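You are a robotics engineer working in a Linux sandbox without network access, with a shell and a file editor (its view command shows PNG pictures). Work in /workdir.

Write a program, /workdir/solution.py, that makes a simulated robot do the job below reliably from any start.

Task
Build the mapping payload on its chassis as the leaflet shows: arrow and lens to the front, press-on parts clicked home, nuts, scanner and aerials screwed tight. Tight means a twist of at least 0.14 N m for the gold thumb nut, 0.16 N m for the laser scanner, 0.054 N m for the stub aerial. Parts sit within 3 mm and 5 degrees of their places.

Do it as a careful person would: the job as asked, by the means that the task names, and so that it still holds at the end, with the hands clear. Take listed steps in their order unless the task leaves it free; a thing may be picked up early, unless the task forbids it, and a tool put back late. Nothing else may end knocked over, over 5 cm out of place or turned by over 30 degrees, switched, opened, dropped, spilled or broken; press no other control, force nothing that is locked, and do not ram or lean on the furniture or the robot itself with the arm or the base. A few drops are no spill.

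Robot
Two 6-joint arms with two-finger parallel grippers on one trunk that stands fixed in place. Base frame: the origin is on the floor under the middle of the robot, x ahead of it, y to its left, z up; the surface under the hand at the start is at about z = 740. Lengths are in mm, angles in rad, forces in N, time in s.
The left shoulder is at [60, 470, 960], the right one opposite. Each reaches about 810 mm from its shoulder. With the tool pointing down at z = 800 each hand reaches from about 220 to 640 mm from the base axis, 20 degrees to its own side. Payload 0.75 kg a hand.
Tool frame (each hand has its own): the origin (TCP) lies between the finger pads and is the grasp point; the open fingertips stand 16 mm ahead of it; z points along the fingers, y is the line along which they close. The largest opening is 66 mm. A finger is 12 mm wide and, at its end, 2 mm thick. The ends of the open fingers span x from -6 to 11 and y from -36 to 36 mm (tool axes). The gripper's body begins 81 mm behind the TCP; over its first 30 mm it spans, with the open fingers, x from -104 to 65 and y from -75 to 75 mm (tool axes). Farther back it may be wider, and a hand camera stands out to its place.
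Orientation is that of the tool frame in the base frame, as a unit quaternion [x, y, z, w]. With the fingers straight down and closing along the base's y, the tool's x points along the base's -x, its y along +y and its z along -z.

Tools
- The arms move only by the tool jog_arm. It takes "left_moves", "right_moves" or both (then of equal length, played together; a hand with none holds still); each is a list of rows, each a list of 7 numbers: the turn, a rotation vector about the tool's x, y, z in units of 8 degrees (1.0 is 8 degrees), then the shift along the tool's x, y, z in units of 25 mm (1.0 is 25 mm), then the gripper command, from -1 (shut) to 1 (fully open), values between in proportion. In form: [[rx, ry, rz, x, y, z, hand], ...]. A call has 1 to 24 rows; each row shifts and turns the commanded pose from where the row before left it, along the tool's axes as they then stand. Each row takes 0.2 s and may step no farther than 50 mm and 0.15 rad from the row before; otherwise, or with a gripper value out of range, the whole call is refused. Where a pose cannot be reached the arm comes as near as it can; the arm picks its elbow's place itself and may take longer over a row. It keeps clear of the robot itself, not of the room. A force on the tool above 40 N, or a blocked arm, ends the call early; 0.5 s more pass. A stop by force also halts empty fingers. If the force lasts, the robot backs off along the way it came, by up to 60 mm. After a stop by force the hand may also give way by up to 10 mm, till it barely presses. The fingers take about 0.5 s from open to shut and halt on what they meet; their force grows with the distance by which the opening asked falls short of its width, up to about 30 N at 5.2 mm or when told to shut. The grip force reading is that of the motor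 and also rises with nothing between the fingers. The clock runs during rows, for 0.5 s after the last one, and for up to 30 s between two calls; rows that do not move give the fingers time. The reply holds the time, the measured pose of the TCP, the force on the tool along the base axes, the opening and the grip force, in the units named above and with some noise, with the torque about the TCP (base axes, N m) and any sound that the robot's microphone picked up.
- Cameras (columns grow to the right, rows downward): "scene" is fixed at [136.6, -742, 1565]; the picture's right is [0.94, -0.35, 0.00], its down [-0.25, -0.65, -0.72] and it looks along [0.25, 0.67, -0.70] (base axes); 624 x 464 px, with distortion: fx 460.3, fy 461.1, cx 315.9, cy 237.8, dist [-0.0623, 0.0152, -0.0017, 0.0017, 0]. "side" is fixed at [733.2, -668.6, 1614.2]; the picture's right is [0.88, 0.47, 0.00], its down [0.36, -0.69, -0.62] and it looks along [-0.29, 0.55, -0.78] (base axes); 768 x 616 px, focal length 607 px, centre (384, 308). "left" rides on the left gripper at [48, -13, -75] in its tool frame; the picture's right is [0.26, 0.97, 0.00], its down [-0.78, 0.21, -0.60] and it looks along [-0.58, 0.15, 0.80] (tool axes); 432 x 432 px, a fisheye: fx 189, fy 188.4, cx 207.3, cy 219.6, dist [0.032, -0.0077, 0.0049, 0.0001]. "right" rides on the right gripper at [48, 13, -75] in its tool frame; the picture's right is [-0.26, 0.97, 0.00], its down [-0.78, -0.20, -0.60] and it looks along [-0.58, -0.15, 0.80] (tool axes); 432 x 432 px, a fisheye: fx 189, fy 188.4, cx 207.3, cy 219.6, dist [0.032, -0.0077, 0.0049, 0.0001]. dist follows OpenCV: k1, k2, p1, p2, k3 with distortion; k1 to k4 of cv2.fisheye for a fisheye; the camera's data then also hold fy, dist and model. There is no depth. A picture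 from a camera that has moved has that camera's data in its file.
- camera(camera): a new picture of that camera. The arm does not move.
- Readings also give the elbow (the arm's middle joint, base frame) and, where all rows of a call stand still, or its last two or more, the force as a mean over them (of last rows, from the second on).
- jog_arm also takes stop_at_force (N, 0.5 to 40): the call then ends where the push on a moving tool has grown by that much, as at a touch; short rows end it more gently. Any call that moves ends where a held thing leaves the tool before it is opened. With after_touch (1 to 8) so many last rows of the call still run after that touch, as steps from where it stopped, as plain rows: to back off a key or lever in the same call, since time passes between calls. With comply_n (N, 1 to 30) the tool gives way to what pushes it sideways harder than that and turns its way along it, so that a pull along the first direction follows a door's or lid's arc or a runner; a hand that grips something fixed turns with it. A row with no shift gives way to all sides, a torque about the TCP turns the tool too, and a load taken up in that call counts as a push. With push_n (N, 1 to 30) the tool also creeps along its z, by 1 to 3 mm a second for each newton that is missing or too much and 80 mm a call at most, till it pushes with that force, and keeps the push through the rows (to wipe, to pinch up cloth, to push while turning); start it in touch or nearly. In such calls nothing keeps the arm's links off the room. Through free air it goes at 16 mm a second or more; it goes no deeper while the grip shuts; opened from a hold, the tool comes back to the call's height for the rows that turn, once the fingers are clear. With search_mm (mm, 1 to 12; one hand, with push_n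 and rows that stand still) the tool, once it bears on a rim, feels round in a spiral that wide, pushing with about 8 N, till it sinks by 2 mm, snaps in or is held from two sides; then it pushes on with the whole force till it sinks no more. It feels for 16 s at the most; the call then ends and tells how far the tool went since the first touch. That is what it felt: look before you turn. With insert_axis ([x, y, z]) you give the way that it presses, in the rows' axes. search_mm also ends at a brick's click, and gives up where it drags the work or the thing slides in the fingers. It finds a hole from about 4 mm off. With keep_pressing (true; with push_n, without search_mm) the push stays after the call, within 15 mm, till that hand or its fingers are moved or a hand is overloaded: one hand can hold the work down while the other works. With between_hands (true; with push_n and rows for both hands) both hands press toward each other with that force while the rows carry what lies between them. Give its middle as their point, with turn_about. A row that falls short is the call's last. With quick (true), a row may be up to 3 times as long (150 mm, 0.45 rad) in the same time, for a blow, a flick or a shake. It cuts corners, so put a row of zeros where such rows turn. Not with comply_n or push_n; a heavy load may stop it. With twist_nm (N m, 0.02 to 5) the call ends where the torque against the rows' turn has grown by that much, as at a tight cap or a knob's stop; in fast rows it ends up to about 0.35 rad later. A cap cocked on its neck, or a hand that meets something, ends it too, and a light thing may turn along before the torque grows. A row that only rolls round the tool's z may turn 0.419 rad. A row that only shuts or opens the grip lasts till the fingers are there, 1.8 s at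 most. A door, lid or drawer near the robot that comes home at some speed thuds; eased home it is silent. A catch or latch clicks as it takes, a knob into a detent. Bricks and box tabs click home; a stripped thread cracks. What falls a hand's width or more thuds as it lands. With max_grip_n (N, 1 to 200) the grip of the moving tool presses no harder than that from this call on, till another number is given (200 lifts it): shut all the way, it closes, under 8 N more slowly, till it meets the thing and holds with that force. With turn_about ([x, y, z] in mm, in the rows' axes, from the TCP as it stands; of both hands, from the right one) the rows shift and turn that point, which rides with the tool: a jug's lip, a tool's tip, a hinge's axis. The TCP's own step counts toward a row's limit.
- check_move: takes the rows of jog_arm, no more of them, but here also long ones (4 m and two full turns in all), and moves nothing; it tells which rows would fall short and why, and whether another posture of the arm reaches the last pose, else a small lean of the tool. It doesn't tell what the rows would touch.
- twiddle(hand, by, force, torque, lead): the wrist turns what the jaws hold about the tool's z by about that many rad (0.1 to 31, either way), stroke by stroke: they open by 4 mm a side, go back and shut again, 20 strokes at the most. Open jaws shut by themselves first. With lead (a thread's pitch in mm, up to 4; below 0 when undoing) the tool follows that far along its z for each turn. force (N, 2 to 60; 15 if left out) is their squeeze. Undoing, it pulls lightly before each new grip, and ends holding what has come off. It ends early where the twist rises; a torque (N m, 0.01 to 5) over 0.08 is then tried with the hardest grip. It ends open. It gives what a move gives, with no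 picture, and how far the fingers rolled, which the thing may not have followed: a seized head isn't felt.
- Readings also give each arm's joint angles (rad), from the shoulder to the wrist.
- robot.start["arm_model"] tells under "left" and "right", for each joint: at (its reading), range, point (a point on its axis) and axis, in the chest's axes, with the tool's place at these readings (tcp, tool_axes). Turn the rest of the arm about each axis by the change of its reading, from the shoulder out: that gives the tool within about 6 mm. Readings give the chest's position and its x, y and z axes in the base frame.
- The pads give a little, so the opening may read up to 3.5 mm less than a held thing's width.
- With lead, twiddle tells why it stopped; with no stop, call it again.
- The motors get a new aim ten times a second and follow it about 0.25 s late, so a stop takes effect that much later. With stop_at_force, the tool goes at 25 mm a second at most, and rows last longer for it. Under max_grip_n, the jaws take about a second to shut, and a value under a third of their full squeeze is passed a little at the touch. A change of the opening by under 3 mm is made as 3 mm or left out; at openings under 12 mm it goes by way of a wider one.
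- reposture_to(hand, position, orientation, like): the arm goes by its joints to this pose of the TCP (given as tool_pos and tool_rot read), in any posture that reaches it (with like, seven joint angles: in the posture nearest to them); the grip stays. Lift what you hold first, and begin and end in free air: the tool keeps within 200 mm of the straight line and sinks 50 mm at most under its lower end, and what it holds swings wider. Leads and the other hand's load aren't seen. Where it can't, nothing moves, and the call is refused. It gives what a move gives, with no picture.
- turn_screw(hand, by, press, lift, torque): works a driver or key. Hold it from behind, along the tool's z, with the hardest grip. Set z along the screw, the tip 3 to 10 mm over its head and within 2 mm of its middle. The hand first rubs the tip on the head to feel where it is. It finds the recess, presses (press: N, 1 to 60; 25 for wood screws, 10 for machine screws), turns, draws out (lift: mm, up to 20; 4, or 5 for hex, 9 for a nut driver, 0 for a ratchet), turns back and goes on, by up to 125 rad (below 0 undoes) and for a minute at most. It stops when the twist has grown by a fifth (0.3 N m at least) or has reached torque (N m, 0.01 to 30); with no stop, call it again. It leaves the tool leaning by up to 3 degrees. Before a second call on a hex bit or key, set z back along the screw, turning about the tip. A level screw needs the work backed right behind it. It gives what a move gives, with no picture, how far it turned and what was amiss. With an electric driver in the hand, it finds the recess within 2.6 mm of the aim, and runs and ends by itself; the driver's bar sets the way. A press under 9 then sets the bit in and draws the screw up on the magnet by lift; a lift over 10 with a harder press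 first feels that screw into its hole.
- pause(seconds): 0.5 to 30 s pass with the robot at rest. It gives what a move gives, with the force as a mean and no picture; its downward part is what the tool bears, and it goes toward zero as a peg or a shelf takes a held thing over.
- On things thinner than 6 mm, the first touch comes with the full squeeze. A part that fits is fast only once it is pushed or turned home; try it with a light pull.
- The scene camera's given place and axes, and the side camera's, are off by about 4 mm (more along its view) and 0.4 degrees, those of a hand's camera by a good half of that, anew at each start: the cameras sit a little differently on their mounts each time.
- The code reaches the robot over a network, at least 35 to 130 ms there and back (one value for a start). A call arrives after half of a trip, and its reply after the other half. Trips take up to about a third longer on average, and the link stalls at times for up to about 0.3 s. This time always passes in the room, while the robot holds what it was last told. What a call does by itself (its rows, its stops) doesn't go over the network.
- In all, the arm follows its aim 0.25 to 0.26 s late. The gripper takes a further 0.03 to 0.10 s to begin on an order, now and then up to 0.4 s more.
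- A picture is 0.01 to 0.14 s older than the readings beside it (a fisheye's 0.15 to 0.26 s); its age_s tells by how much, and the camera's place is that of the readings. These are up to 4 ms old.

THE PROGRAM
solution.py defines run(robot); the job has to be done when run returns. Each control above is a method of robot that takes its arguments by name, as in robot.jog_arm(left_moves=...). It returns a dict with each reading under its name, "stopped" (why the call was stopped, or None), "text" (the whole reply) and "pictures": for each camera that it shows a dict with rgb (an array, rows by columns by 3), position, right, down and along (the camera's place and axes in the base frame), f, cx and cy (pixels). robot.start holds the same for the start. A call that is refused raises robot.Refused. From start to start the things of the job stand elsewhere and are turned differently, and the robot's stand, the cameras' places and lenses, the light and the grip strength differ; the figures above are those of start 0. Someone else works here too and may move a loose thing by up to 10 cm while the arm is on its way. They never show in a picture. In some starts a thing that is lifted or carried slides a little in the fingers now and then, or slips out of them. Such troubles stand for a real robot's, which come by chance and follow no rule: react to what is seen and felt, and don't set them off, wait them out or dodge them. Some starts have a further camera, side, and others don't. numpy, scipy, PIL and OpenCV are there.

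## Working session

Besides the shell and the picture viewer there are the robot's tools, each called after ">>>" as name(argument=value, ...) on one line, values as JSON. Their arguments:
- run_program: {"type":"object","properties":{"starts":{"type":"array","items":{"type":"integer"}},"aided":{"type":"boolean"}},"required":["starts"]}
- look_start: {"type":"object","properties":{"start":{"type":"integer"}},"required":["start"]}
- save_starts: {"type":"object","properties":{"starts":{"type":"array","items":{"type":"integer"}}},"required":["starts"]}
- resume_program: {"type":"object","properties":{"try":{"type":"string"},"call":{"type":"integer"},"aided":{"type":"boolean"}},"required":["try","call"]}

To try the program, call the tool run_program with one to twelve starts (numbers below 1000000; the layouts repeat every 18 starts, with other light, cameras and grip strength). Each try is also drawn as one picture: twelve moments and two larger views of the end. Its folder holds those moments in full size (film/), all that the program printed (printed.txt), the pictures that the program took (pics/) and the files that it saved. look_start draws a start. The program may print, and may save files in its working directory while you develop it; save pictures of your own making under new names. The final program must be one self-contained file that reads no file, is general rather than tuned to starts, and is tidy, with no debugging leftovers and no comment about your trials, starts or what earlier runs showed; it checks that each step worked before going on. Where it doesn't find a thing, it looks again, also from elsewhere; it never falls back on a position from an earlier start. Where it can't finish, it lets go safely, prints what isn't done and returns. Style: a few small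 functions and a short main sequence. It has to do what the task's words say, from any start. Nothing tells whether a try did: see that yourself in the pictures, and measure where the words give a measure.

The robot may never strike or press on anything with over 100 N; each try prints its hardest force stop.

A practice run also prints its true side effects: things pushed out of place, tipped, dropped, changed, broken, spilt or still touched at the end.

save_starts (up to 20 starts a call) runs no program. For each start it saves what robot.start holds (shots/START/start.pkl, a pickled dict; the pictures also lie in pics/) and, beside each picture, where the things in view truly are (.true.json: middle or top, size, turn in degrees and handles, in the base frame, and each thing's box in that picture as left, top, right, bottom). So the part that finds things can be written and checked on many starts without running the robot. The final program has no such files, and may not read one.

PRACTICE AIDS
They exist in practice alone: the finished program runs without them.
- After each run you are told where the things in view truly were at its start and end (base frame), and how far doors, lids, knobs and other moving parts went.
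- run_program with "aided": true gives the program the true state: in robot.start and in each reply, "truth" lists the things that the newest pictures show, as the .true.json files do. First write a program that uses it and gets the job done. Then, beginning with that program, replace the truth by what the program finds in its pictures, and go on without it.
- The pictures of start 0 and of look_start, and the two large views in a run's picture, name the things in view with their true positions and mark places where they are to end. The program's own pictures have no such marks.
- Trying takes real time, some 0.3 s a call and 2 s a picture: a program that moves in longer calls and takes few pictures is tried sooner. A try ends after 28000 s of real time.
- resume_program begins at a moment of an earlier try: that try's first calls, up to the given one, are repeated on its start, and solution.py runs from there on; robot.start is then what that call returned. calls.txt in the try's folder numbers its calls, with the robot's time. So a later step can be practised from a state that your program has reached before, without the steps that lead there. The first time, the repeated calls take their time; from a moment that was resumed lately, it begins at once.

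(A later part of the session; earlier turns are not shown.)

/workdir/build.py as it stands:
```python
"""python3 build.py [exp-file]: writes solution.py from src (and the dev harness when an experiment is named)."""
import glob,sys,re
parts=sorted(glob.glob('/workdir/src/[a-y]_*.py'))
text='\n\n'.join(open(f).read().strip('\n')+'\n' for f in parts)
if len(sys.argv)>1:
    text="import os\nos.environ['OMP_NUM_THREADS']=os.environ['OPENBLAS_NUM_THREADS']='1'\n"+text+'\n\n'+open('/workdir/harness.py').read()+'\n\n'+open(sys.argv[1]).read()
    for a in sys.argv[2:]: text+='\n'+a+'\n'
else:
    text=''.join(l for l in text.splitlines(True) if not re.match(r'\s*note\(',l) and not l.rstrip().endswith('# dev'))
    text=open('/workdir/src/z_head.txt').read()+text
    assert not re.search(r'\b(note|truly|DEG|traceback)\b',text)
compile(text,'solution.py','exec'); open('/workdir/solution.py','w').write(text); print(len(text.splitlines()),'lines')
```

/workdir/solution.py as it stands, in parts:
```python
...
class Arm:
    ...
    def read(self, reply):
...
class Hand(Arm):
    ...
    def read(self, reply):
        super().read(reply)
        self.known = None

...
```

```bash
cd /workdir && cat src/k_job.py && cat src/i_handle.py
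```

```text
# ----------------------------------------------------------------------------
# The job: each part, what it goes on, its seat there, and how far above the seat it meets the rim
# ----------------------------------------------------------------------------

Step = collections.namedtuple("Step", "kind base seat rim")
JOB = (
    [Step("damper", "chassis", shift(x, y, PLATE_Z), 6) for x, y in DAMPER_PINS]
    + [Step("deck", "chassis", shift(z=PLATE_Z + 17), 5.8),
       Step("board", "deck", shift(z=3.3), 4.6),
       Step("heat sink", "board", shift(z=9.5), 6.7),
       Step("fan", "heat sink", shift(z=14), 4),
       Step("camera", "deck", shift(0, -78, 3.3), 4.5),
       Step("motion sensor", "deck", shift(0, 79, 3.3), 4.5),
       Step("bridge", "deck", shift(z=3.3), 58.6)]
    + [Step("nut", "bridge", shift(0, y, 46), 13) for y in DECK_STUDS]
    + [Step("scanner", "bridge", shift(z=46), 7.5),
       Step("drive", "chassis", shift(-54, 0, PLATE_Z), 11.7)]
    + [Step("marker", "chassis", shift(x, y, PLATE_Z + height), 6) for x, y, height in POSTS]
    + [Step("aerial", "chassis", shift(x, y, PLATE_Z + 3.7), 7.3) for x, y in AERIAL_STUDS])


def misfit(fitting):
    """How far the released part is seen to be off its seat at the worst, sideways and upward."""
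    thing, seat = fitting.thing, fitting.base.pose @ fitting.seat
    points = thing.shape.points * ([1, 1, 1] if SYMMETRY.get(thing.kind, 360) else [0, 0, 1])
    misses = carry(thing.pose, points) - carry(seat, points)
    note(fitting.world, "misfit", norm(misses[:, :2]).max(), misses[:, 2].max(), truly(fitting.world, thing))
    return norm(misses[:, :2]).max(), misses[:, 2].max()


def press(fitting):
    """Presses a part that is in its opening home, lets go, and sees to it that it sits."""
    world, thing, hand = fitting.world, fitting.thing, fitting.hand
    clicking = thing.kind in CLICKING
    force_home(world, hand, thing.pose[:3, 3], 9 if thing.kind == "marker" else 15 * clicking, 1)
    if thing.kind == "marker":
        fitting.wriggle()
        force_home(world, hand, thing.pose[:3, 3], 24, 1, 2)
        if not fitting.snapped:
            raise Setback("the marker does not click")
    let_go(world, hand)
    seen = fitting.look()
    across, up = misfit(fitting)
    if not (clicking and fitting.snapped) and (seen < 0.25 or across > 4.5 or (up > 6 and not clicking)):
        raise Setback(f"the {thing.kind} is not on its seat")
    if clicking and not fitting.snapped:
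        push_on(world, thing, 33, 1)
    for part in reversed([part for part in world.built if part.kind in CLICKING]):
        if world.clicks < 0:
            push_on(world, part, 24, 0)
    if clicking and not fitting.snapped:
        raise Setback(f"the {thing.kind} is not yet home")


def in_opening(thing, seat, rim):
    """Whether a part already stands in its opening, the right way round; one that was screwed on is given more doubt."""
    misses = np.array([difference(seat @ variant, thing.pose) for variant in variants(thing.kind)]) / (2.2 if thing.turns > 0.5 else 1)
    return norm(misses[0, :2]) < 3.5 and -3 < misses[0, 2] < min(rim, 9) and norm(misses[:, 3:]).min() < 0.2


def base_of(world, step):
    return next(part for part in world.things if part.kind == step.base)


def install(world, thing, step):
    base = base_of(world, step)
    locate(world, thing)
    goal = (Turning if step.kind in THREADS else Station)(world, thing, base.pose @ step.seat, 8).check()
    placed = step.kind not in LOOSE_FITS and in_opening(thing, goal.pose, step.rim)
    hold = goal.hold(*lowest(goal.cost)) if placed else bring(world, thing, goal)
    if placed:
        grasp(world, thing, hold, 8)
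    fitting = Fitting(world, thing, base, step.seat @ inverse(goal.pose) @ hold.part, step.rim)
    if not placed:
        thing.turns = 0.0
        fitting.enter()
    if step.kind in THREADS:
        screw(fitting, hold)
    else:
        press(fitting)
    world.attach(thing, base, fitting.seat, spread(0.5, 0.6, 0.4, 0.4))
    world.built.append(thing)
    fitting.look()


def recover(world):
    """Frees both hands: what they hold goes back on the table."""
    for hand in world.hands:
        for _ in range(3):
                if not hand.load and hand.opening == 0 and hand.gap > 1.5:
                    hand.grip(hand.gap + 12, max_grip_n=200)
                if not parked(hand):
                    glide(hand, shift(z=np.clip(950 - hand.pose[2, 3], 0, 70)) @ hand.pose, free=False)
                if hand.load:
                    look(world, hand, hand.load)
                    put_aside(world, hand)
                break


def seat_on_chassis(kind):
    step = next(step for step in JOB if step.kind == kind)
    return step.seat if step.base == "chassis" else seat_on_chassis(step.base) @ step.seat


def hemmed_in(world, thing):
    """Whether a low part lies behind the chassis, where the hands will not get at it past the payload."""
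    x, y, z = carry(inverse(world.chassis.pose), thing.centre)
    return not thing.lost and thing.kind in GRIPS and thing.kind != "damper" and x > 70 and abs(y) < 150 and z < 20


def fetch(world, thing):
    """Brings a part that is hard to get at to an open spot."""
    locate(world, thing)
    leg = next_leg(world, thing, Station(world, thing, world.chassis.pose @ seat_on_chassis(thing.kind), 8), direct=False)
    note(world, "PLAN room", thing.kind, leg.cost, leg.take.hand.side, (leg.take.part @ leg.take.grip.pose)[:3, 2], leg.put.part[:3, 3])
    if 8 < leg.cost < np.inf:
        take(world, thing, leg.take)
        set_down(world, thing, leg.put)


def attempt(action, world, thing, *details):
    """Does something with a part and tells whether that worked; if not, the hands are freed for another try."""
    try:
        action(world, thing, *details)
        return True
    except Exception as setback:
        note(world, "SETBACK", setback, "" if isinstance(setback, Setback) else traceback.format_exc()[-900:])
        print(f"Setback: {setback}.")
    thing.setbacks += 1
    recover(world)
    return False


def make_room(world):
    """Clears the low parts from behind the chassis, before the payload hides them."""
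    for thing in world.things * 2:
        if hemmed_in(world, thing):
            attempt(fetch, world, thing)


def part_for(world, step):
    """The loose part nearest to a seat; one that gives trouble makes way for its like, unless it is on that seat."""
    seat = (base_of(world, step).pose @ step.seat)[:2, 3]
    ways = {part: norm(part.centre[:2] - seat) for part in world.things if part.kind == step.kind and part not in world.built}
    return min(ways, key=lambda part: ways[part] + 200 * (part.setbacks // 3) * (ways[part] > 10))


def build(world, step):
    """Builds one part in, with several tries; tells whether that worked."""
    for hand in world.hands:
        hand.clicks = 0
    return any(attempt(install, world, part_for(world, step), step) for _ in range(20))


def run(robot):
    world, left = World(robot), list(JOB)
    try:
        get_bearings(world)
        make_room(world)
        while left and build(world, left[0]):
            left.pop(0)
    except Exception as setback:
        print(f"Stopped: {setback}.")
    recover(world)
    for hand in world.hands:
            park(world, hand)
    print("Not built in: " + ", ".join(step.kind for step in left) + "." if left else "The payload is built.")
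# ----------------------------------------------------------------------------
# Taking parts up, setting them down and pressing them home
# ----------------------------------------------------------------------------

LOOSE_FITS = ("deck", "heat sink", "motion sensor", "bridge")
CLICKING = ("damper", "board", "fan", "camera", "drive", "marker")


def grasp(world, thing, hold, slack=14):
    """Shuts the fingers on a part."""
    hand, drawn_in = hold.hand, DRAWN_IN[thing.kind]
    grip = hold.grip._replace(pose=hold.grip.pose @ shift(z=-drawn_in))
    park(world, other(world, hand))
    thing.place = thing.place @ min(variants(thing.kind), key=lambda v: norm(difference(thing.pose @ v, hold.part)[3:]))
    hand.opening = min(grip.width + slack, 66)
    clear = carry(thing.pose, thing.shape.points)[:, 2].max() - carry(thing.pose @ grip.pose, TIP)[2]
    travel(world, hand, shift(z=clear + 22) @ thing.pose @ grip.pose)
    if look(world, hand, thing)[0] < 0.3:
        raise Setback(f"the {thing.kind} is not where it was")
    glide(hand, shift(z=12) @ thing.pose @ grip.pose)
    look(world, hand, thing)
    glide(hand, thing.pose @ grip.pose)
    if not settle(hand, thing.pose @ grip.pose, 1.3, 1.0):
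        raise Setback(f"the fingers do not get round the {thing.kind}")
    look(world, hand, thing)
    note(world, "at", thing.kind, hand.side, "miss", carry(hand.pose, TIP) - carry(thing.pose @ grip.pose, TIP))
    hand.grip(0)
    if not 0.55 * grip.width - 2 < hand.gap < grip.width + 8:
        raise Setback(f"the fingers missed the {thing.kind}")
    centred = inverse(hand.pose) @ thing.pose
    centred[1:3, 3] -= carry(centred @ grip.pose, TIP)[1], drawn_in
    world.reset(thing, hand.pose @ centred, spread(0.3, 0.3, 1, 1), hand)
    world.loosen(thing, max(drawn_in, 0.8), 4)
    hand.load = thing


def way_out(world, thing):
    """The shortest level shift that gets a part out from under the plate of the chassis."""
    points = carry(inverse(world.chassis.pose) @ thing.pose, thing.shape.skin)
    points = points[points[:, 2] < PLATE_Z - 3, :2]
    shifts = (far * np.array(way) for far in range(0, 90, 5) for way in ((1, 0), (-1, 0), (0, 1), (0, -1)))
    return next((step for step in shifts if not (np.abs(points + step) < (74, 128)).all(1).any()), np.zeros(2))


def draw_out(world, hand, thing):
    """Slides a held part out from under the plate; as it may swivel in the fingers, step by step."""
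    pose = shift(z=3) @ hand.pose
    for _ in range(10):
        aside = way_out(world, thing)
        if not aside.any():
            return
        pose = shift(*13 * unit(aside)) @ pose
        glide(hand, pose, free=False)
        look(world, hand, thing)
        note(world, "drawn", aside, truly(world, thing))
    raise Setback(f"the {thing.kind} is caught under the chassis")


def take(world, thing, hold):
    """Grips a part and lifts it."""
    hand = hold.hand
    grasp(world, thing, hold)
    draw_out(world, hand, thing)
    glide(hand, shift(z=30) @ hand.pose)
    quality = look(world, hand, thing)[0]
    note(world, "held", quality, difference(inverse(hold.grip.pose), thing.place) * DEG, "gap", hand.gap, "of", hold.grip.width)
    if quality < 0.18 or norm(carry(thing.place @ hold.grip.pose, TIP) - TIP) > 5.5:
        raise Setback(f"the {thing.kind} lies askew in the fingers")


def bent(hand, point, force):
    """How far the joints give when the tool pushes straight down on a point."""
    return jacobian(hand.side, hand.true_joints, point)[2] * -force / 1000 / STIFFNESS


def bear(hand, point, force, rest=3):
    """Pushes straight down on a point, from where the joints were last led."""
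    aim = hand.aimed(hand.goal, hand.way) + bent(hand, point, force)
    hand.send([(hand.aim + aim) / 2] * (rest > 0) + [aim] * max(rest, 1))


def relax(hand):
    """Takes the push off, and leaves the tool where it is."""
    hand.goal, hand.way = hand.joints.copy(), np.zeros(6)
    hand.send(np.linspace(hand.aim, hand.aimed(hand.goal, hand.way), 3)[1:])


def let_go(world, hand, slack=8):
    """Opens the fingers and lifts them off what they held."""
    relax(hand)
    if hand.load:
        world.reset(hand.load, hand.load.pose, spread(1.5, 1.5, 2, 3))
    hand.load = None
    hand.grip(hand.gap + 2 + slack)
    glide(hand, shift(z=30) @ hand.pose)


def set_down(world, thing, hold):
    """Puts the held part on the table."""
    hand = hold.hand
    travel(world, hand, shift(z=20) @ hold.part @ inverse(thing.place))
    look(world, hand, thing)
    glide(hand, shift(z=6) @ hold.part @ inverse(thing.place))
    glide(hand, shift(z=-1) @ hold.part @ inverse(thing.place), free=False)
    bear(hand, thing.centre, 1.5)
    note(world, "set down", difference(hold.part, thing.pose) * DEG)
    where = thing.pose[:2, 3] - hold.part[:2, 3]
    let_go(world, hand, 12)
    world.reset(thing, shift(*where) @ hold.part, spread(2.5, 0.2, 0.3, 8))
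    quality = look(world, hand, thing)[0]
    note(world, "lies", quality, truly(world, thing))
    if quality < 0.4:
        raise Setback(f"the {thing.kind} did not stay as it was put")


def put_aside(world, hand):
    """Puts the held part on an open spot of the table, by whatever grip it is held."""
    thing, arm = hand.load, world.hands.index(hand)
    grip = [Grip(inverse(thing.place), hand.gap, 0)]
    stations = sorted((Station(world, thing, pose, 12, grip) for pose in rests(world, thing)), key=lambda station: station.cost[arm, 0])
    station = min((station.check() for station in stations[:12]), key=lambda station: station.cost[arm, 0], default=None)
    if station and np.isfinite(station.cost[arm, 0]):
        return set_down(world, thing, station.hold(arm, 0))
    spot = min(free_spots(world, thing)[0], key=lambda spot: abs(norm(spot - SHOULDER[hand.side][:2]) - 380))
    pose = shift(*spot, TABLE_Z) @ turn("z", heading(spot - SHOULDER[hand.side][:2])) @ DOWN @ thing.place
    bottom = min(carry(pose, thing.shape.points)[:, 2].min(), TABLE_Z - TIP[2] - 1)
    return set_down(world, thing, Hold(hand, None, shift(z=TABLE_Z - bottom) @ pose))


def touch(world, thing, hold):
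    """Sets the shut fingertips on a part."""
    hand, grip = hold.hand, hold.grip
    park(world, other(world, hand))
    travel(world, hand, shift(z=85) @ thing.pose @ grip.pose)
    hand.grip(0)
    glide(hand, shift(z=20) @ thing.pose @ grip.pose)
    look(world, hand, thing)
    glide(hand, shift(z=3) @ thing.pose @ grip.pose)
    settle(hand, shift(z=3) @ thing.pose @ grip.pose, 1.2, 2.0)
    glide(hand, shift(z=-1) @ thing.pose @ grip.pose, rest=0, free=False)


def drag(world, thing, hold, way):
    """Draws a part over the table, with the shut fingertips on its top."""
    hand = hold.hand
    touch(world, thing, hold)
    start, push = thing.pose @ hold.grip.pose, bent(hand, thing.centre, 6)
    bear(hand, thing.centre, 6)
    hand.lead([hand.joints_for(shift(*share * way) @ start) for share in eased(20)], 1, push)
    relax(hand)
    glide(hand, shift(z=35) @ hand.pose)
    thing.place = shift(*way * bool(SYMMETRY.get(thing.kind, 360))) @ thing.place
    locate(world, thing)


def next_leg(world, thing, goal, direct=True):
    """The next leg of a part's way; if it lies badly for the fingers, it is first dragged to a better spot."""
    for drags in (3, 2, 1, 0):
        leg = NO_LEG if thing.kind == "marker" and thing.pose[2, 2] < 0.9 else plan(world, thing, goal, direct)
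        if leg.cost > goal.cost.min() + 10 and thing.pose[2, 2] < 0.9:
            upright = righting(world, thing)
            leg = upright if upright.cost + goal.cost.min() + 10 < leg.cost else leg
        worth = leg.cost - goal.cost.min() - 6 + thing.setbacks
        cost, hold, way = dragging(world, thing) if drags and worth > 8 else (np.inf, None, None)
        note(world, "DRAG?", thing.kind, leg.cost, worth, cost, way) if hold else None
        if not cost < worth:
            return leg
        drag(world, thing, hold, way)


def bring(world, thing, goal):
    """Takes a part up by a grip that suits its seat, putting it down to grip it anew if need be."""
    for _ in range(5):
        leg = next_leg(world, thing, goal)
        if not np.isfinite(leg.cost):
            break
        note(world, "PLAN", thing.kind, leg.cost, leg.take.hand.side, leg.last, (leg.take.part @ leg.take.grip.pose)[:3, 2], (leg.put.part @ leg.put.grip.pose)[:3, 2], leg.put.part[:3, 3], leg.put.part[2, 2])
        take(world, thing, leg.take)
        if leg.last:
            return leg.put
        set_down(world, thing, leg.put)
        if thing.kind == "marker":
            locate(world, thing)
    raise Setback(f"there is no way to grip the {thing.kind}")


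class Fitting:
    """A held part on its way into its seat on a base. Offsets count outward from the arm, across, and up."""

    def __init__(self, world, thing, base, seat, rim):
        self.world, self.thing, self.base, self.seat, self.hand = world, thing, base, seat, thing.holder
        self.rim, self.top = rim, rim - 0.8
        self.axes = turn("z", heading((base.pose @ seat)[:3, 3] - SHOULDER[self.hand.side]))[:3, :3]

    def tool(self, *offset):
        return shift(*self.axes @ offset) @ self.base.pose @ self.seat @ inverse(self.thing.place)

    @property
    def offset(self):
        return (self.thing.pose - self.base.pose @ self.seat)[:3, 3] @ self.axes

    @property
    def snapped(self):
        return self.world.clicks > 0

    def look(self):
        """Looks at the part and at what it goes on; tells how well the part is seen."""
        qualities = look(self.world, self.hand, *dict.fromkeys([self.world.chassis, self.base, self.thing]))
        note(self.world, "look", *qualities, self.offset, truly(self.world, self.thing))
        return qualities[-1]

    def lean_on(self, force, *offset, rest=1):
        """Leads the part to an offset while it bears down."""
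        goal = self.hand.joints_for(self.tool(*offset))
        self.hand.way = np.where(np.abs(goal - self.hand.goal) > 3e-4, np.sign(goal - self.hand.goal), self.hand.way)
        self.hand.way[1], self.hand.goal = 1, goal
        bear(self.hand, self.thing.pose[:3, 3], force, rest)

    def land(self, *spot):
        """Sets the part on the rim, anew if it comes down wide of the spot; returns the offset it was aimed at."""
        aim = np.array(spot)
        for left in (2, 1, 0):
            glide(self.hand, self.tool(aim[0] - 0.5, aim[1], self.rim + 3))
            aim[1] -= np.clip(self.offset[1] - spot[1], -1, 1) / 2
            glide(self.hand, self.tool(*aim, self.rim - 2), rest=0, free=False)
            self.lean_on(3, *aim, min(self.offset[2], self.rim - 1))
            miss = self.offset[:2] - spot
            note(self.world, "land", miss, self.offset[2] - self.rim)
            if not left or self.snapped or (miss[0] > -1.5 and (abs(miss[1]) < 1.5 or self.offset[2] < self.rim - 1.5)):
                return aim
            aim -= 0.6 * miss.clip(-3, 3)

    def sweep(self, lane, reach):
        """Sets the part on the rim short of the opening and slides it outward; tells whether it went in."""
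        rim, (first, lane) = self.rim, self.land(-reach - 0.5, lane)
        track = [self.offset]  # dev
        for ahead in first + np.arange(1, 2 * reach + 4.5):
            self.top = max(self.top, self.offset[2])
            blocked = self.offset[0] < ahead - 4.5 and self.offset[2] < rim - 0.5
            if self.snapped or blocked or self.offset[2] < min(self.top - 2.2, rim) or self.offset[0] > reach:
                break
            self.lean_on(3, ahead, lane, self.offset[2], rest=0)
            track.append(self.offset)  # dev
        note(self.world, "sweep", lane, " ".join("(%.1f %.1f %.1f)" % tuple(t) for t in track), self.snapped, blocked)
        return self.snapped or blocked or self.offset[2] < min(self.top - 2.2, rim)

    def sink(self):
        """Follows the part down as far as it goes under a light push; tells whether it is seen to be in."""
        hand = self.hand
        while self.offset[2] > 2.5 and norm(self.offset[:2]) < 6 and not self.snapped:
            height = self.offset[2]
            glide(hand, self.tool(*self.offset[:2], max(height - 8, 1)), rest=0, free=False)
            bear(hand, self.thing.pose[:3, 3], 3)
            note(self.world, "sink", self.offset, hand.force)
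            if self.offset[2] > height - 1:
                break
        hand.goal = hand.joints.copy()
        self.look()
        return self.snapped or (norm(self.offset[:2]) < 4.5 and self.offset[2] < min(self.rim + 0.5, 10))

    def jiggle(self):
        """Moves a loose-fitting part about under a light push till all its pins are in; tells whether they are."""
        for spot in [self.offset[:2], (0, 0), (1.5, 0), (0, 1.5), (-1.5, 0), (0, -1.5), (3, 0), (0, 3), (-3, 0), (0, -3), (0, 0)]:
            self.lean_on(5, *spot, max(self.offset[2] - 1.5, 0))
            note(self.world, "jiggle", self.offset, self.hand.force)
            if self.offset[2] < 1.5:
                break
        return self.offset[2] < 2.2

    def wriggle(self):
        """Circles under a growing push till a part that sticks on its pin clicks, or gives way in the fingers."""
        start = self.offset
        for force, spot in itertools.product((9, 13, 17), ring(1.4, 5)):
            if self.snapped or self.hand.stopped or self.offset[2] < min(start[2] - 2.5, 0):
                break
            self.lean_on(force, *start[:2] + spot, self.offset[2])
            note(self.world, "wriggle", force, self.offset, self.hand.force, self.snapped)

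    def enter(self):
        """Comes near in stages, looking at the part and its base, and feels for the opening lane by lane."""
        travel(self.world, self.hand, self.tool(-6, 0, self.rim + 25))
        self.look()
        lanes = np.array([(0, 3), (1.8, 3), (-1.8, 3), (0.6, 4.5), (-0.6, 4.5), (3.4, 4), (-3.4, 4)])
        for lane, reach in lanes * (0.7 if self.thing.kind == "marker" else 1):
            glide(self.hand, self.tool(-reach - 3, lane, self.rim + 9))
            self.look()
            if self.sweep(lane, reach) and self.sink() and (self.thing.kind not in LOOSE_FITS or self.jiggle()):
                return
            glide(self.hand, self.tool(*self.offset[:2], self.rim + 12), rest=0, free=False)
            if self.thing.kind in THREADS and self.offset[2] < self.rim - 1 and self.sink():
                return
        raise Setback(f"the {self.thing.kind} does not go in")


def force_home(world, hand, point, most, clicks, give=9.0):
    """Pushes down on a point harder and harder, till the count of clicks is reached or the tool slides off."""
    start = hand.pose
    for force in range(6, most + 1, 3):
        if world.clicks >= clicks or hand.stopped or norm(hand.force) > 33 or norm((hand.pose - start)[:3, 3]) > give:
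            break
        bear(hand, point, force)
        note(world, "push", force, difference(start, hand.pose)[:3], hand.force, world.clicks, (hand.stopped or "")[:60])


def push_on(world, thing, most, clicks):
    """Presses on the middle of a part with the shut fingertips, if they can get at it."""
    station = poking(world, thing, thing.pose[:3, 3])
    if np.isfinite(station.cost.min()):
        hold = station.hold(*lowest(station.cost))
        touch(world, thing, hold)
        force_home(world, hold.hand, carry(hold.hand.pose, TIP), most, clicks)
        relax(hold.hand)
        glide(hold.hand, shift(z=25) @ hold.hand.pose)
```

```bash
cd /workdir && cat src/h_skills.py && cat src/z_head.txt; nproc; uptime
```

```text
# ----------------------------------------------------------------------------
# Moving and looking
# ----------------------------------------------------------------------------

PARKING = {side: shift(300, 450 * np.sign(shoulder[1]), 960) @ DOWN for side, shoulder in SHOULDER.items()}


def height_map(world, margin):
    """Looks up the top of all that stands within margin of some points."""
    heights = np.full((240, 320), TABLE_Z if world.table else TABLE_Z + 100, np.float32)
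    heights[:36] = 840

    def cells(points):
        return tuple(np.moveaxis(((points[..., :2] + [0, 800]) / 5).astype(int).clip(0, [239, 319]), -1, 0))

    for thing in world.things:
        if not thing.holder and not thing.lost:
            points = carry(thing.pose, thing.shape.skin)
            np.maximum.at(heights, cells(points), points[:, 2])
    heights = cv2.dilate(heights, cv2.getStructuringElement(cv2.MORPH_ELLIPSE, (2 * (margin // 5) + 1,) * 2))
    return lambda points: heights[cells(points)]


def route(world, hand, goal, margin=25):
    """Joints that take the tool up, over all that is in the way, and down to the goal."""
    ends = np.array([hand.true_joints, solve(hand.side, goal)])
    count = int(max(norm(goal[:3, 3] - hand.pose[:3, 3]) / 15, np.abs(ends[1] - ends[0]).max() / 0.08)) + 2
    tools = np.array([tool_pose(hand.side, joints) for joints in np.linspace(*ends, count)])
    tools[:, :3, 3] = np.linspace(hand.pose[:3, 3], goal[:3, 3], count)
    skin = hand_shape(hand.side, round(max(hand.gap, hand.opening))).skin[::4]
    if hand.load:
        skin = np.vstack([skin, carry(hand.load.place, hand.load.shape.skin)])
    points = skin @ tools[:, :3, :3].swapaxes(1, 2) + tools[:, None, :3, 3]
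    unseen = TABLE_Z + 55 * (norm(goal[:2, 3] - hand.pose[:2, 3]) > 50)
    needed = tools[:, 2, 3] + (height_map(world, margin)(points).clip(unseen) + margin - points[..., 2]).max(1).clip(0)
    tools[:, 2, 3] = np.minimum(np.maximum.accumulate(needed), np.maximum.accumulate(needed[::-1])[::-1])
    tools = np.concatenate([line(hand.pose, tools[0]), tools[1:-1], line(tools[-1], goal)])
    path = np.unwrap(solve(hand.side, tools), axis=0).clip(LOWEST - 0.12, HIGHEST + 0.05)
    return [joints - hand.error(joints) for joints in path]


def line(start, end, spacing=8):
    """Tool poses along the straight way between two."""
    step = difference(start, end)
    return np.array([nudged(start, k * step) for k in np.linspace(0, 1, int(norm(step[:3]) / spacing) + 2)])


def travel(world, hand, goal):
    hand.anchor()
    hand.follow(route(world, hand, goal), 0.085)


def glide(hand, goal, rest=1, free=True):
    """Takes the tool straight to a pose, through free air or else into touch."""
    hand.follow([hand.joints_for(pose) for pose in line(hand.pose, goal)[1:]], 0.028, rest, None if free else 0.0)


def settle(hand, goal, across, up):
    """Comes down on a pose anew till the fingertips are near enough, asking less each time; tells whether they get there."""
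    blocked = 0
    for leniency in np.linspace(1, 2.6, 9):
        miss = carry(hand.pose, TIP) - carry(goal, TIP)
        note(hand.robot.world, "settle", miss)
        if norm(miss[:2]) < leniency * across and abs(miss[2]) < leniency * up:
            return True
        blocked = (blocked + 1) * (miss[2] > 4.5)
        if blocked > 2:
            break
        hand.hop(hand.joints_for(shift(z=10) @ goal))
        hand.hop(hand.joints_for(goal))
    return False


def viewpoint(world, hand, target, distance, swing=0, lean=0, roll=0):
    """A tool pose within reach from which the camera sees a point past the fingertips, or None.

    The angles count from the way the arm reaches out; the lean is changed as far as need be."""
    leans = np.arange(-30, 66, 5)
    behind = shift(*(distance * np.array([0.2, 0, -0.98]) - MOUNT[hand.side][:3, 3]))
    spot = shift(*target) @ turn("z", heading(target - SHOULDER[hand.side]) + swing)
    tools = np.array([spot @ turn("y", -angle) @ DOWN @ turn("z", roll) @ behind for angle in leans])
    points = hand_shape(hand.side, 66).skin[::4] @ tools[:, :3, :3].swapaxes(1, 2) + tools[:, None, :3, 3]
    free = (points[..., 2] - height_map(world, 20)(points)).min(1) > 20
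    if world.table:
        free &= on_table(world, points, -130).all(1)
    costs = np.where(free & (leeway(solve(hand.side, tools)) > 0.1), np.abs(leans - lean), np.inf)
    return tools[costs.argmin()] if np.isfinite(costs.min()) else None


def look(world, hand, *things):
    """Takes a picture and fits the things to it; tells how well each of them fits."""
    picture = world.shoot(hand)
    return [(world.fit_load if thing and thing.holder else world.fit)(picture, thing) for thing in things]


def picture_from(world, hand, pose):
    """Takes a picture from a tool pose, with empty fingers out of the way."""
    travel(world, hand, pose)
    if hand.opening < 50 and not hand.load:
        hand.grip(66)
    return world.shoot(hand)


def other(world, hand):
    return world.hands[hand is world.hands[0]]


def parked(hand):
    return norm(hand.pose[:3, 3] - PARKING[hand.side][:3, 3]) < 40


def park(world, hand):
    if not parked(hand):
        travel(world, hand, PARKING[hand.side])


def overlook(hand, x, y, lean):
    """A tool pose high over the hand's own half of the table."""
    return shift(x, y * np.sign(SHOULDER[hand.side][1]), 975) @ turn("y", -lean) @ DOWN


def find_chassis(world, hand):
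    """Looks for the chassis with a hand whose errors are not yet known."""
    for spot in [(440, 60, 15), (400, -20, 20), (440, 160, 20), (340, 60, 25)]:
        picture = picture_from(world, hand, overlook(hand, *spot))
        world.fit(picture, None)
        sight, shape = Sight(picture, world.scene(hand)[-2:]), SHAPES["chassis"]
        pose = sight.match(shape, shift(500, 0, TABLE_Z), lattice(240, 41)).pose
        pose = max((sight.match(shape, pose @ turn("z", yaw), lattice(16, 9)) for yaw in range(-9, 10, 3)), key=lambda find: find.score).pose
        unknown = world.chassis.lost
        if unknown:
            world.reset(world.chassis, shift(*pose[:3, 3]), spread(40, 0.2, 0.05, 0.15))
        if world.fit(picture, world.chassis, pose) >= 0.3:
            return
        world.chassis.lost = unknown
    raise Setback("the chassis is not to be seen")


def calibrate(world, hand):
    """Learns an arm's errors by looking at the chassis from all round."""
    middle = carry(world.chassis.pose, [0, 60 * np.sign(SHOULDER[hand.side][1]), PLATE_Z])
    for view in [(240, 0, 15, 0), (230, 40, 25, 0), (220, 20, 25, 80), (230, -40, 35, 20), (220, -20, 15, -80), (220, 0, 25, -150)]:
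        pose = viewpoint(world, hand, middle, *view)
        if pose is not None:
            travel(world, hand, pose)
            look(world, hand, None, world.chassis)


def survey(world, hand):
    """Pictures of the hand's half of the table."""
    pictures = []
    park(world, other(world, hand))
    for spot in [(480, 40, 30), (500, 250, 30), (500, 470, 25), (400, 480, 5), (380, 260, 10), (280, 60, 5), (290, 330, 0)]:
        pictures.append(picture_from(world, hand, overlook(hand, *spot)))
        world.fit(pictures[-1], world.chassis)
    return pictures


def get_bearings(world):
    """Learns the errors of both arms, and where everything lies."""
    pictures = []
    for hand in world.hands:
        park(world, other(world, hand))
        find_chassis(world, hand)
        calibrate(world, hand)
        pictures += survey(world, hand)
    take_stock(world, pictures)


def close_ups(world, point, distance, count=2):
    """Pictures of a point from several sides, by the arm that is better placed for them."""
    offers = []
    for hand in world.hands:
        views = (viewpoint(world, hand, point, far * distance, swing, 15) for far in (1, 1.3, 1.7) for swing in (25, -25, 0))
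        poses = list(itertools.islice((pose for pose in views if pose is not None), count))
        cost = abs(norm((point - SHOULDER[hand.side])[:2]) - 380) + 100 * parked(hand) - 500 * len(poses)
        offers.append((cost, hand, sorted(poses, key=lambda pose: norm(pose[:3, 3] - hand.pose[:3, 3]))))
    _, hand, poses = min(offers, key=lambda offer: offer[0])
    park(world, other(world, hand))
    return [picture_from(world, hand, pose) for pose in poses]


def inspect(world, thing):
    """Looks at a loose part from near by, to see just how it lies; tells whether it is still there."""
    pictures = close_ups(world, thing.centre, max(150, 2 * thing.shape.radius))
    thing.lost = True
    sights, spot = sights_of(world, pictures), under(ground_of(world, thing.centre, 60), thing.centre)
    ways = [shift(*-spot) @ thing.pose] + usual_ways(thing.kind)
    find = judged(world, sights, thing, spot, ways) if sights and not thing.setbacks else Find(0, None)
    if sights and find.score < 0.65:
        find = judged(world, sights, thing, spot, ways + attitudes(thing.kind)[1:])
    if find.score > (0.62 if thing.kind == "marker" else SURE):
        fitted(world, sights, thing, find.pose)
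        if thing.kind == "marker":
            fitted(world, sights, thing, by_stem(sights, thing))
    note(world, "inspect", thing.kind, find.score, thing.pose[2, 2], truly(world, thing))
    return not thing.lost


def search(world, thing):
    """Looks for a lost part round where it was last seen, and then all over the table."""
    last = np.r_[np.clip(thing.centre[:2], *world.table), TABLE_Z]
    for reach in (160, np.inf):
        pictures = close_ups(world, last, 250, 3) if reach < np.inf else [p for hand in world.hands for p in survey(world, hand)]
        sights, ways = sights_of(world, pictures), usual_ways(thing.kind) + attitudes(thing.kind)[1:]
        for find in candidates(world, sights, ground_of(world, last, reach), thing, ways, 1)[:2] if sights else ():
            note(world, "search", thing.kind, reach, find.score, find.pose[:3, 3])
            fitted(world, sights, thing, find.pose)
            if inspect(world, thing):
                return
    raise Setback(f"the {thing.kind} is nowhere to be seen")


def locate(world, thing):
    if thing.lost or not inspect(world, thing):
        search(world, thing)
"""Builds the mapping payload on its chassis.

The hand cameras find every part by fitting its shape to the pictures, and the same fits teach the arms their own errors.
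Each part is then taken by a grip that suits its seat (by way of the table if need be), felt into its opening, pressed
till it clicks or screwed till it is tight, and looked at. After a setback the part is found anew and tried again.
"""

2
 15:35:36 up 18:07,  0 users,  load average: 0.00, 0.15, 0.25
```

```bash
cd /workdir && rm -rf src_051 && cp -r src src_051 && python3 build.py && cp solution.py sol_051.py && grep -n "open(\|note\b\|truth\|# dev\|TODO\|pickle\|imwrite\|np.load\|start 0\|try \b" solution.py | head -20; python3 -m pyflakes solution.py 2>&1 | head; python3 - <<'E'
import ast,re
t=open('/workdir/solution.py').read()
tree=ast.parse(t)
names=[n.name for n in ast.walk(tree) if isinstance(n,(ast.FunctionDef,ast.ClassDef))]
for n in set(names):
    if len(re.findall(r'\b'+n+r'\b',t))<2 and not n.startswith('__'): print('unused',n)
for n in tree.body:
    if isinstance(n,ast.Assign):
        for x in ast.walk(n.targets[0]):
            if isinstance(x,ast.Name) and len(re.findall(r'\b'+x.id+r'\b',t))<2: print('unused const',x.id)
import importlib.util,time
s=time.time()
spec=importlib.util.spec_from_file_location('s','/workdir/solution.py');m=importlib.util.module_from_spec(spec);spec.loader.exec_module(m);print('import ok',time.time()-s)
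E
grep -n "#" solution.py | grep -v "^[0-9]*:# ---" | head -60
```

```text
2456 lines
python3.13: No module named pyflakes
unused run
import ok 0.4397594928741455
21:# Rigid motions: poses are 4 x 4 matrices in mm, small motions are (shift, turn)
91:# Shapes: every thing is a union of convex solids
217:# The things of the job. A part's frame lies in the middle of its underside and
218:# is square to the chassis once the part is built in; the front is -x.
320:# The turn about z after which a part looks the same again; 0 for round ones.
324:# Parts that come lying on their side: their pose over a spot of the table.
331:# A part that has fallen on its back may rest aslant.
340:# The hand, in its tool frame.
380:# Pictures, and how the edges of known shapes are found in them
575:# The arms: six joints each, counted the same way on both sides
771:# What the robot believes: one Kalman filter over the arms' errors and all poses
1051:# Finding things: a shape is drawn in many poses and compared with the picture
1056:MIRRORING = ("nut",)  # A flat metal top shows the lamps instead of its colour in some views.
1327:# Planning: which arm takes a part, by which grip, and by way of which spots
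1336:DRAWN_IN = collections.defaultdict(float, damper=2.0)  # How far the closing fingers draw a soft part in.
1688:# Moving and looking
1903:# Taking parts up, setting them down and pressing them home
2202:# Screwing: strokes about the upright axis of the thread, with the tool leaning as need be
2292:# The job: each part, what it goes on, its seat there, and how far above the seat it meets the rim
```

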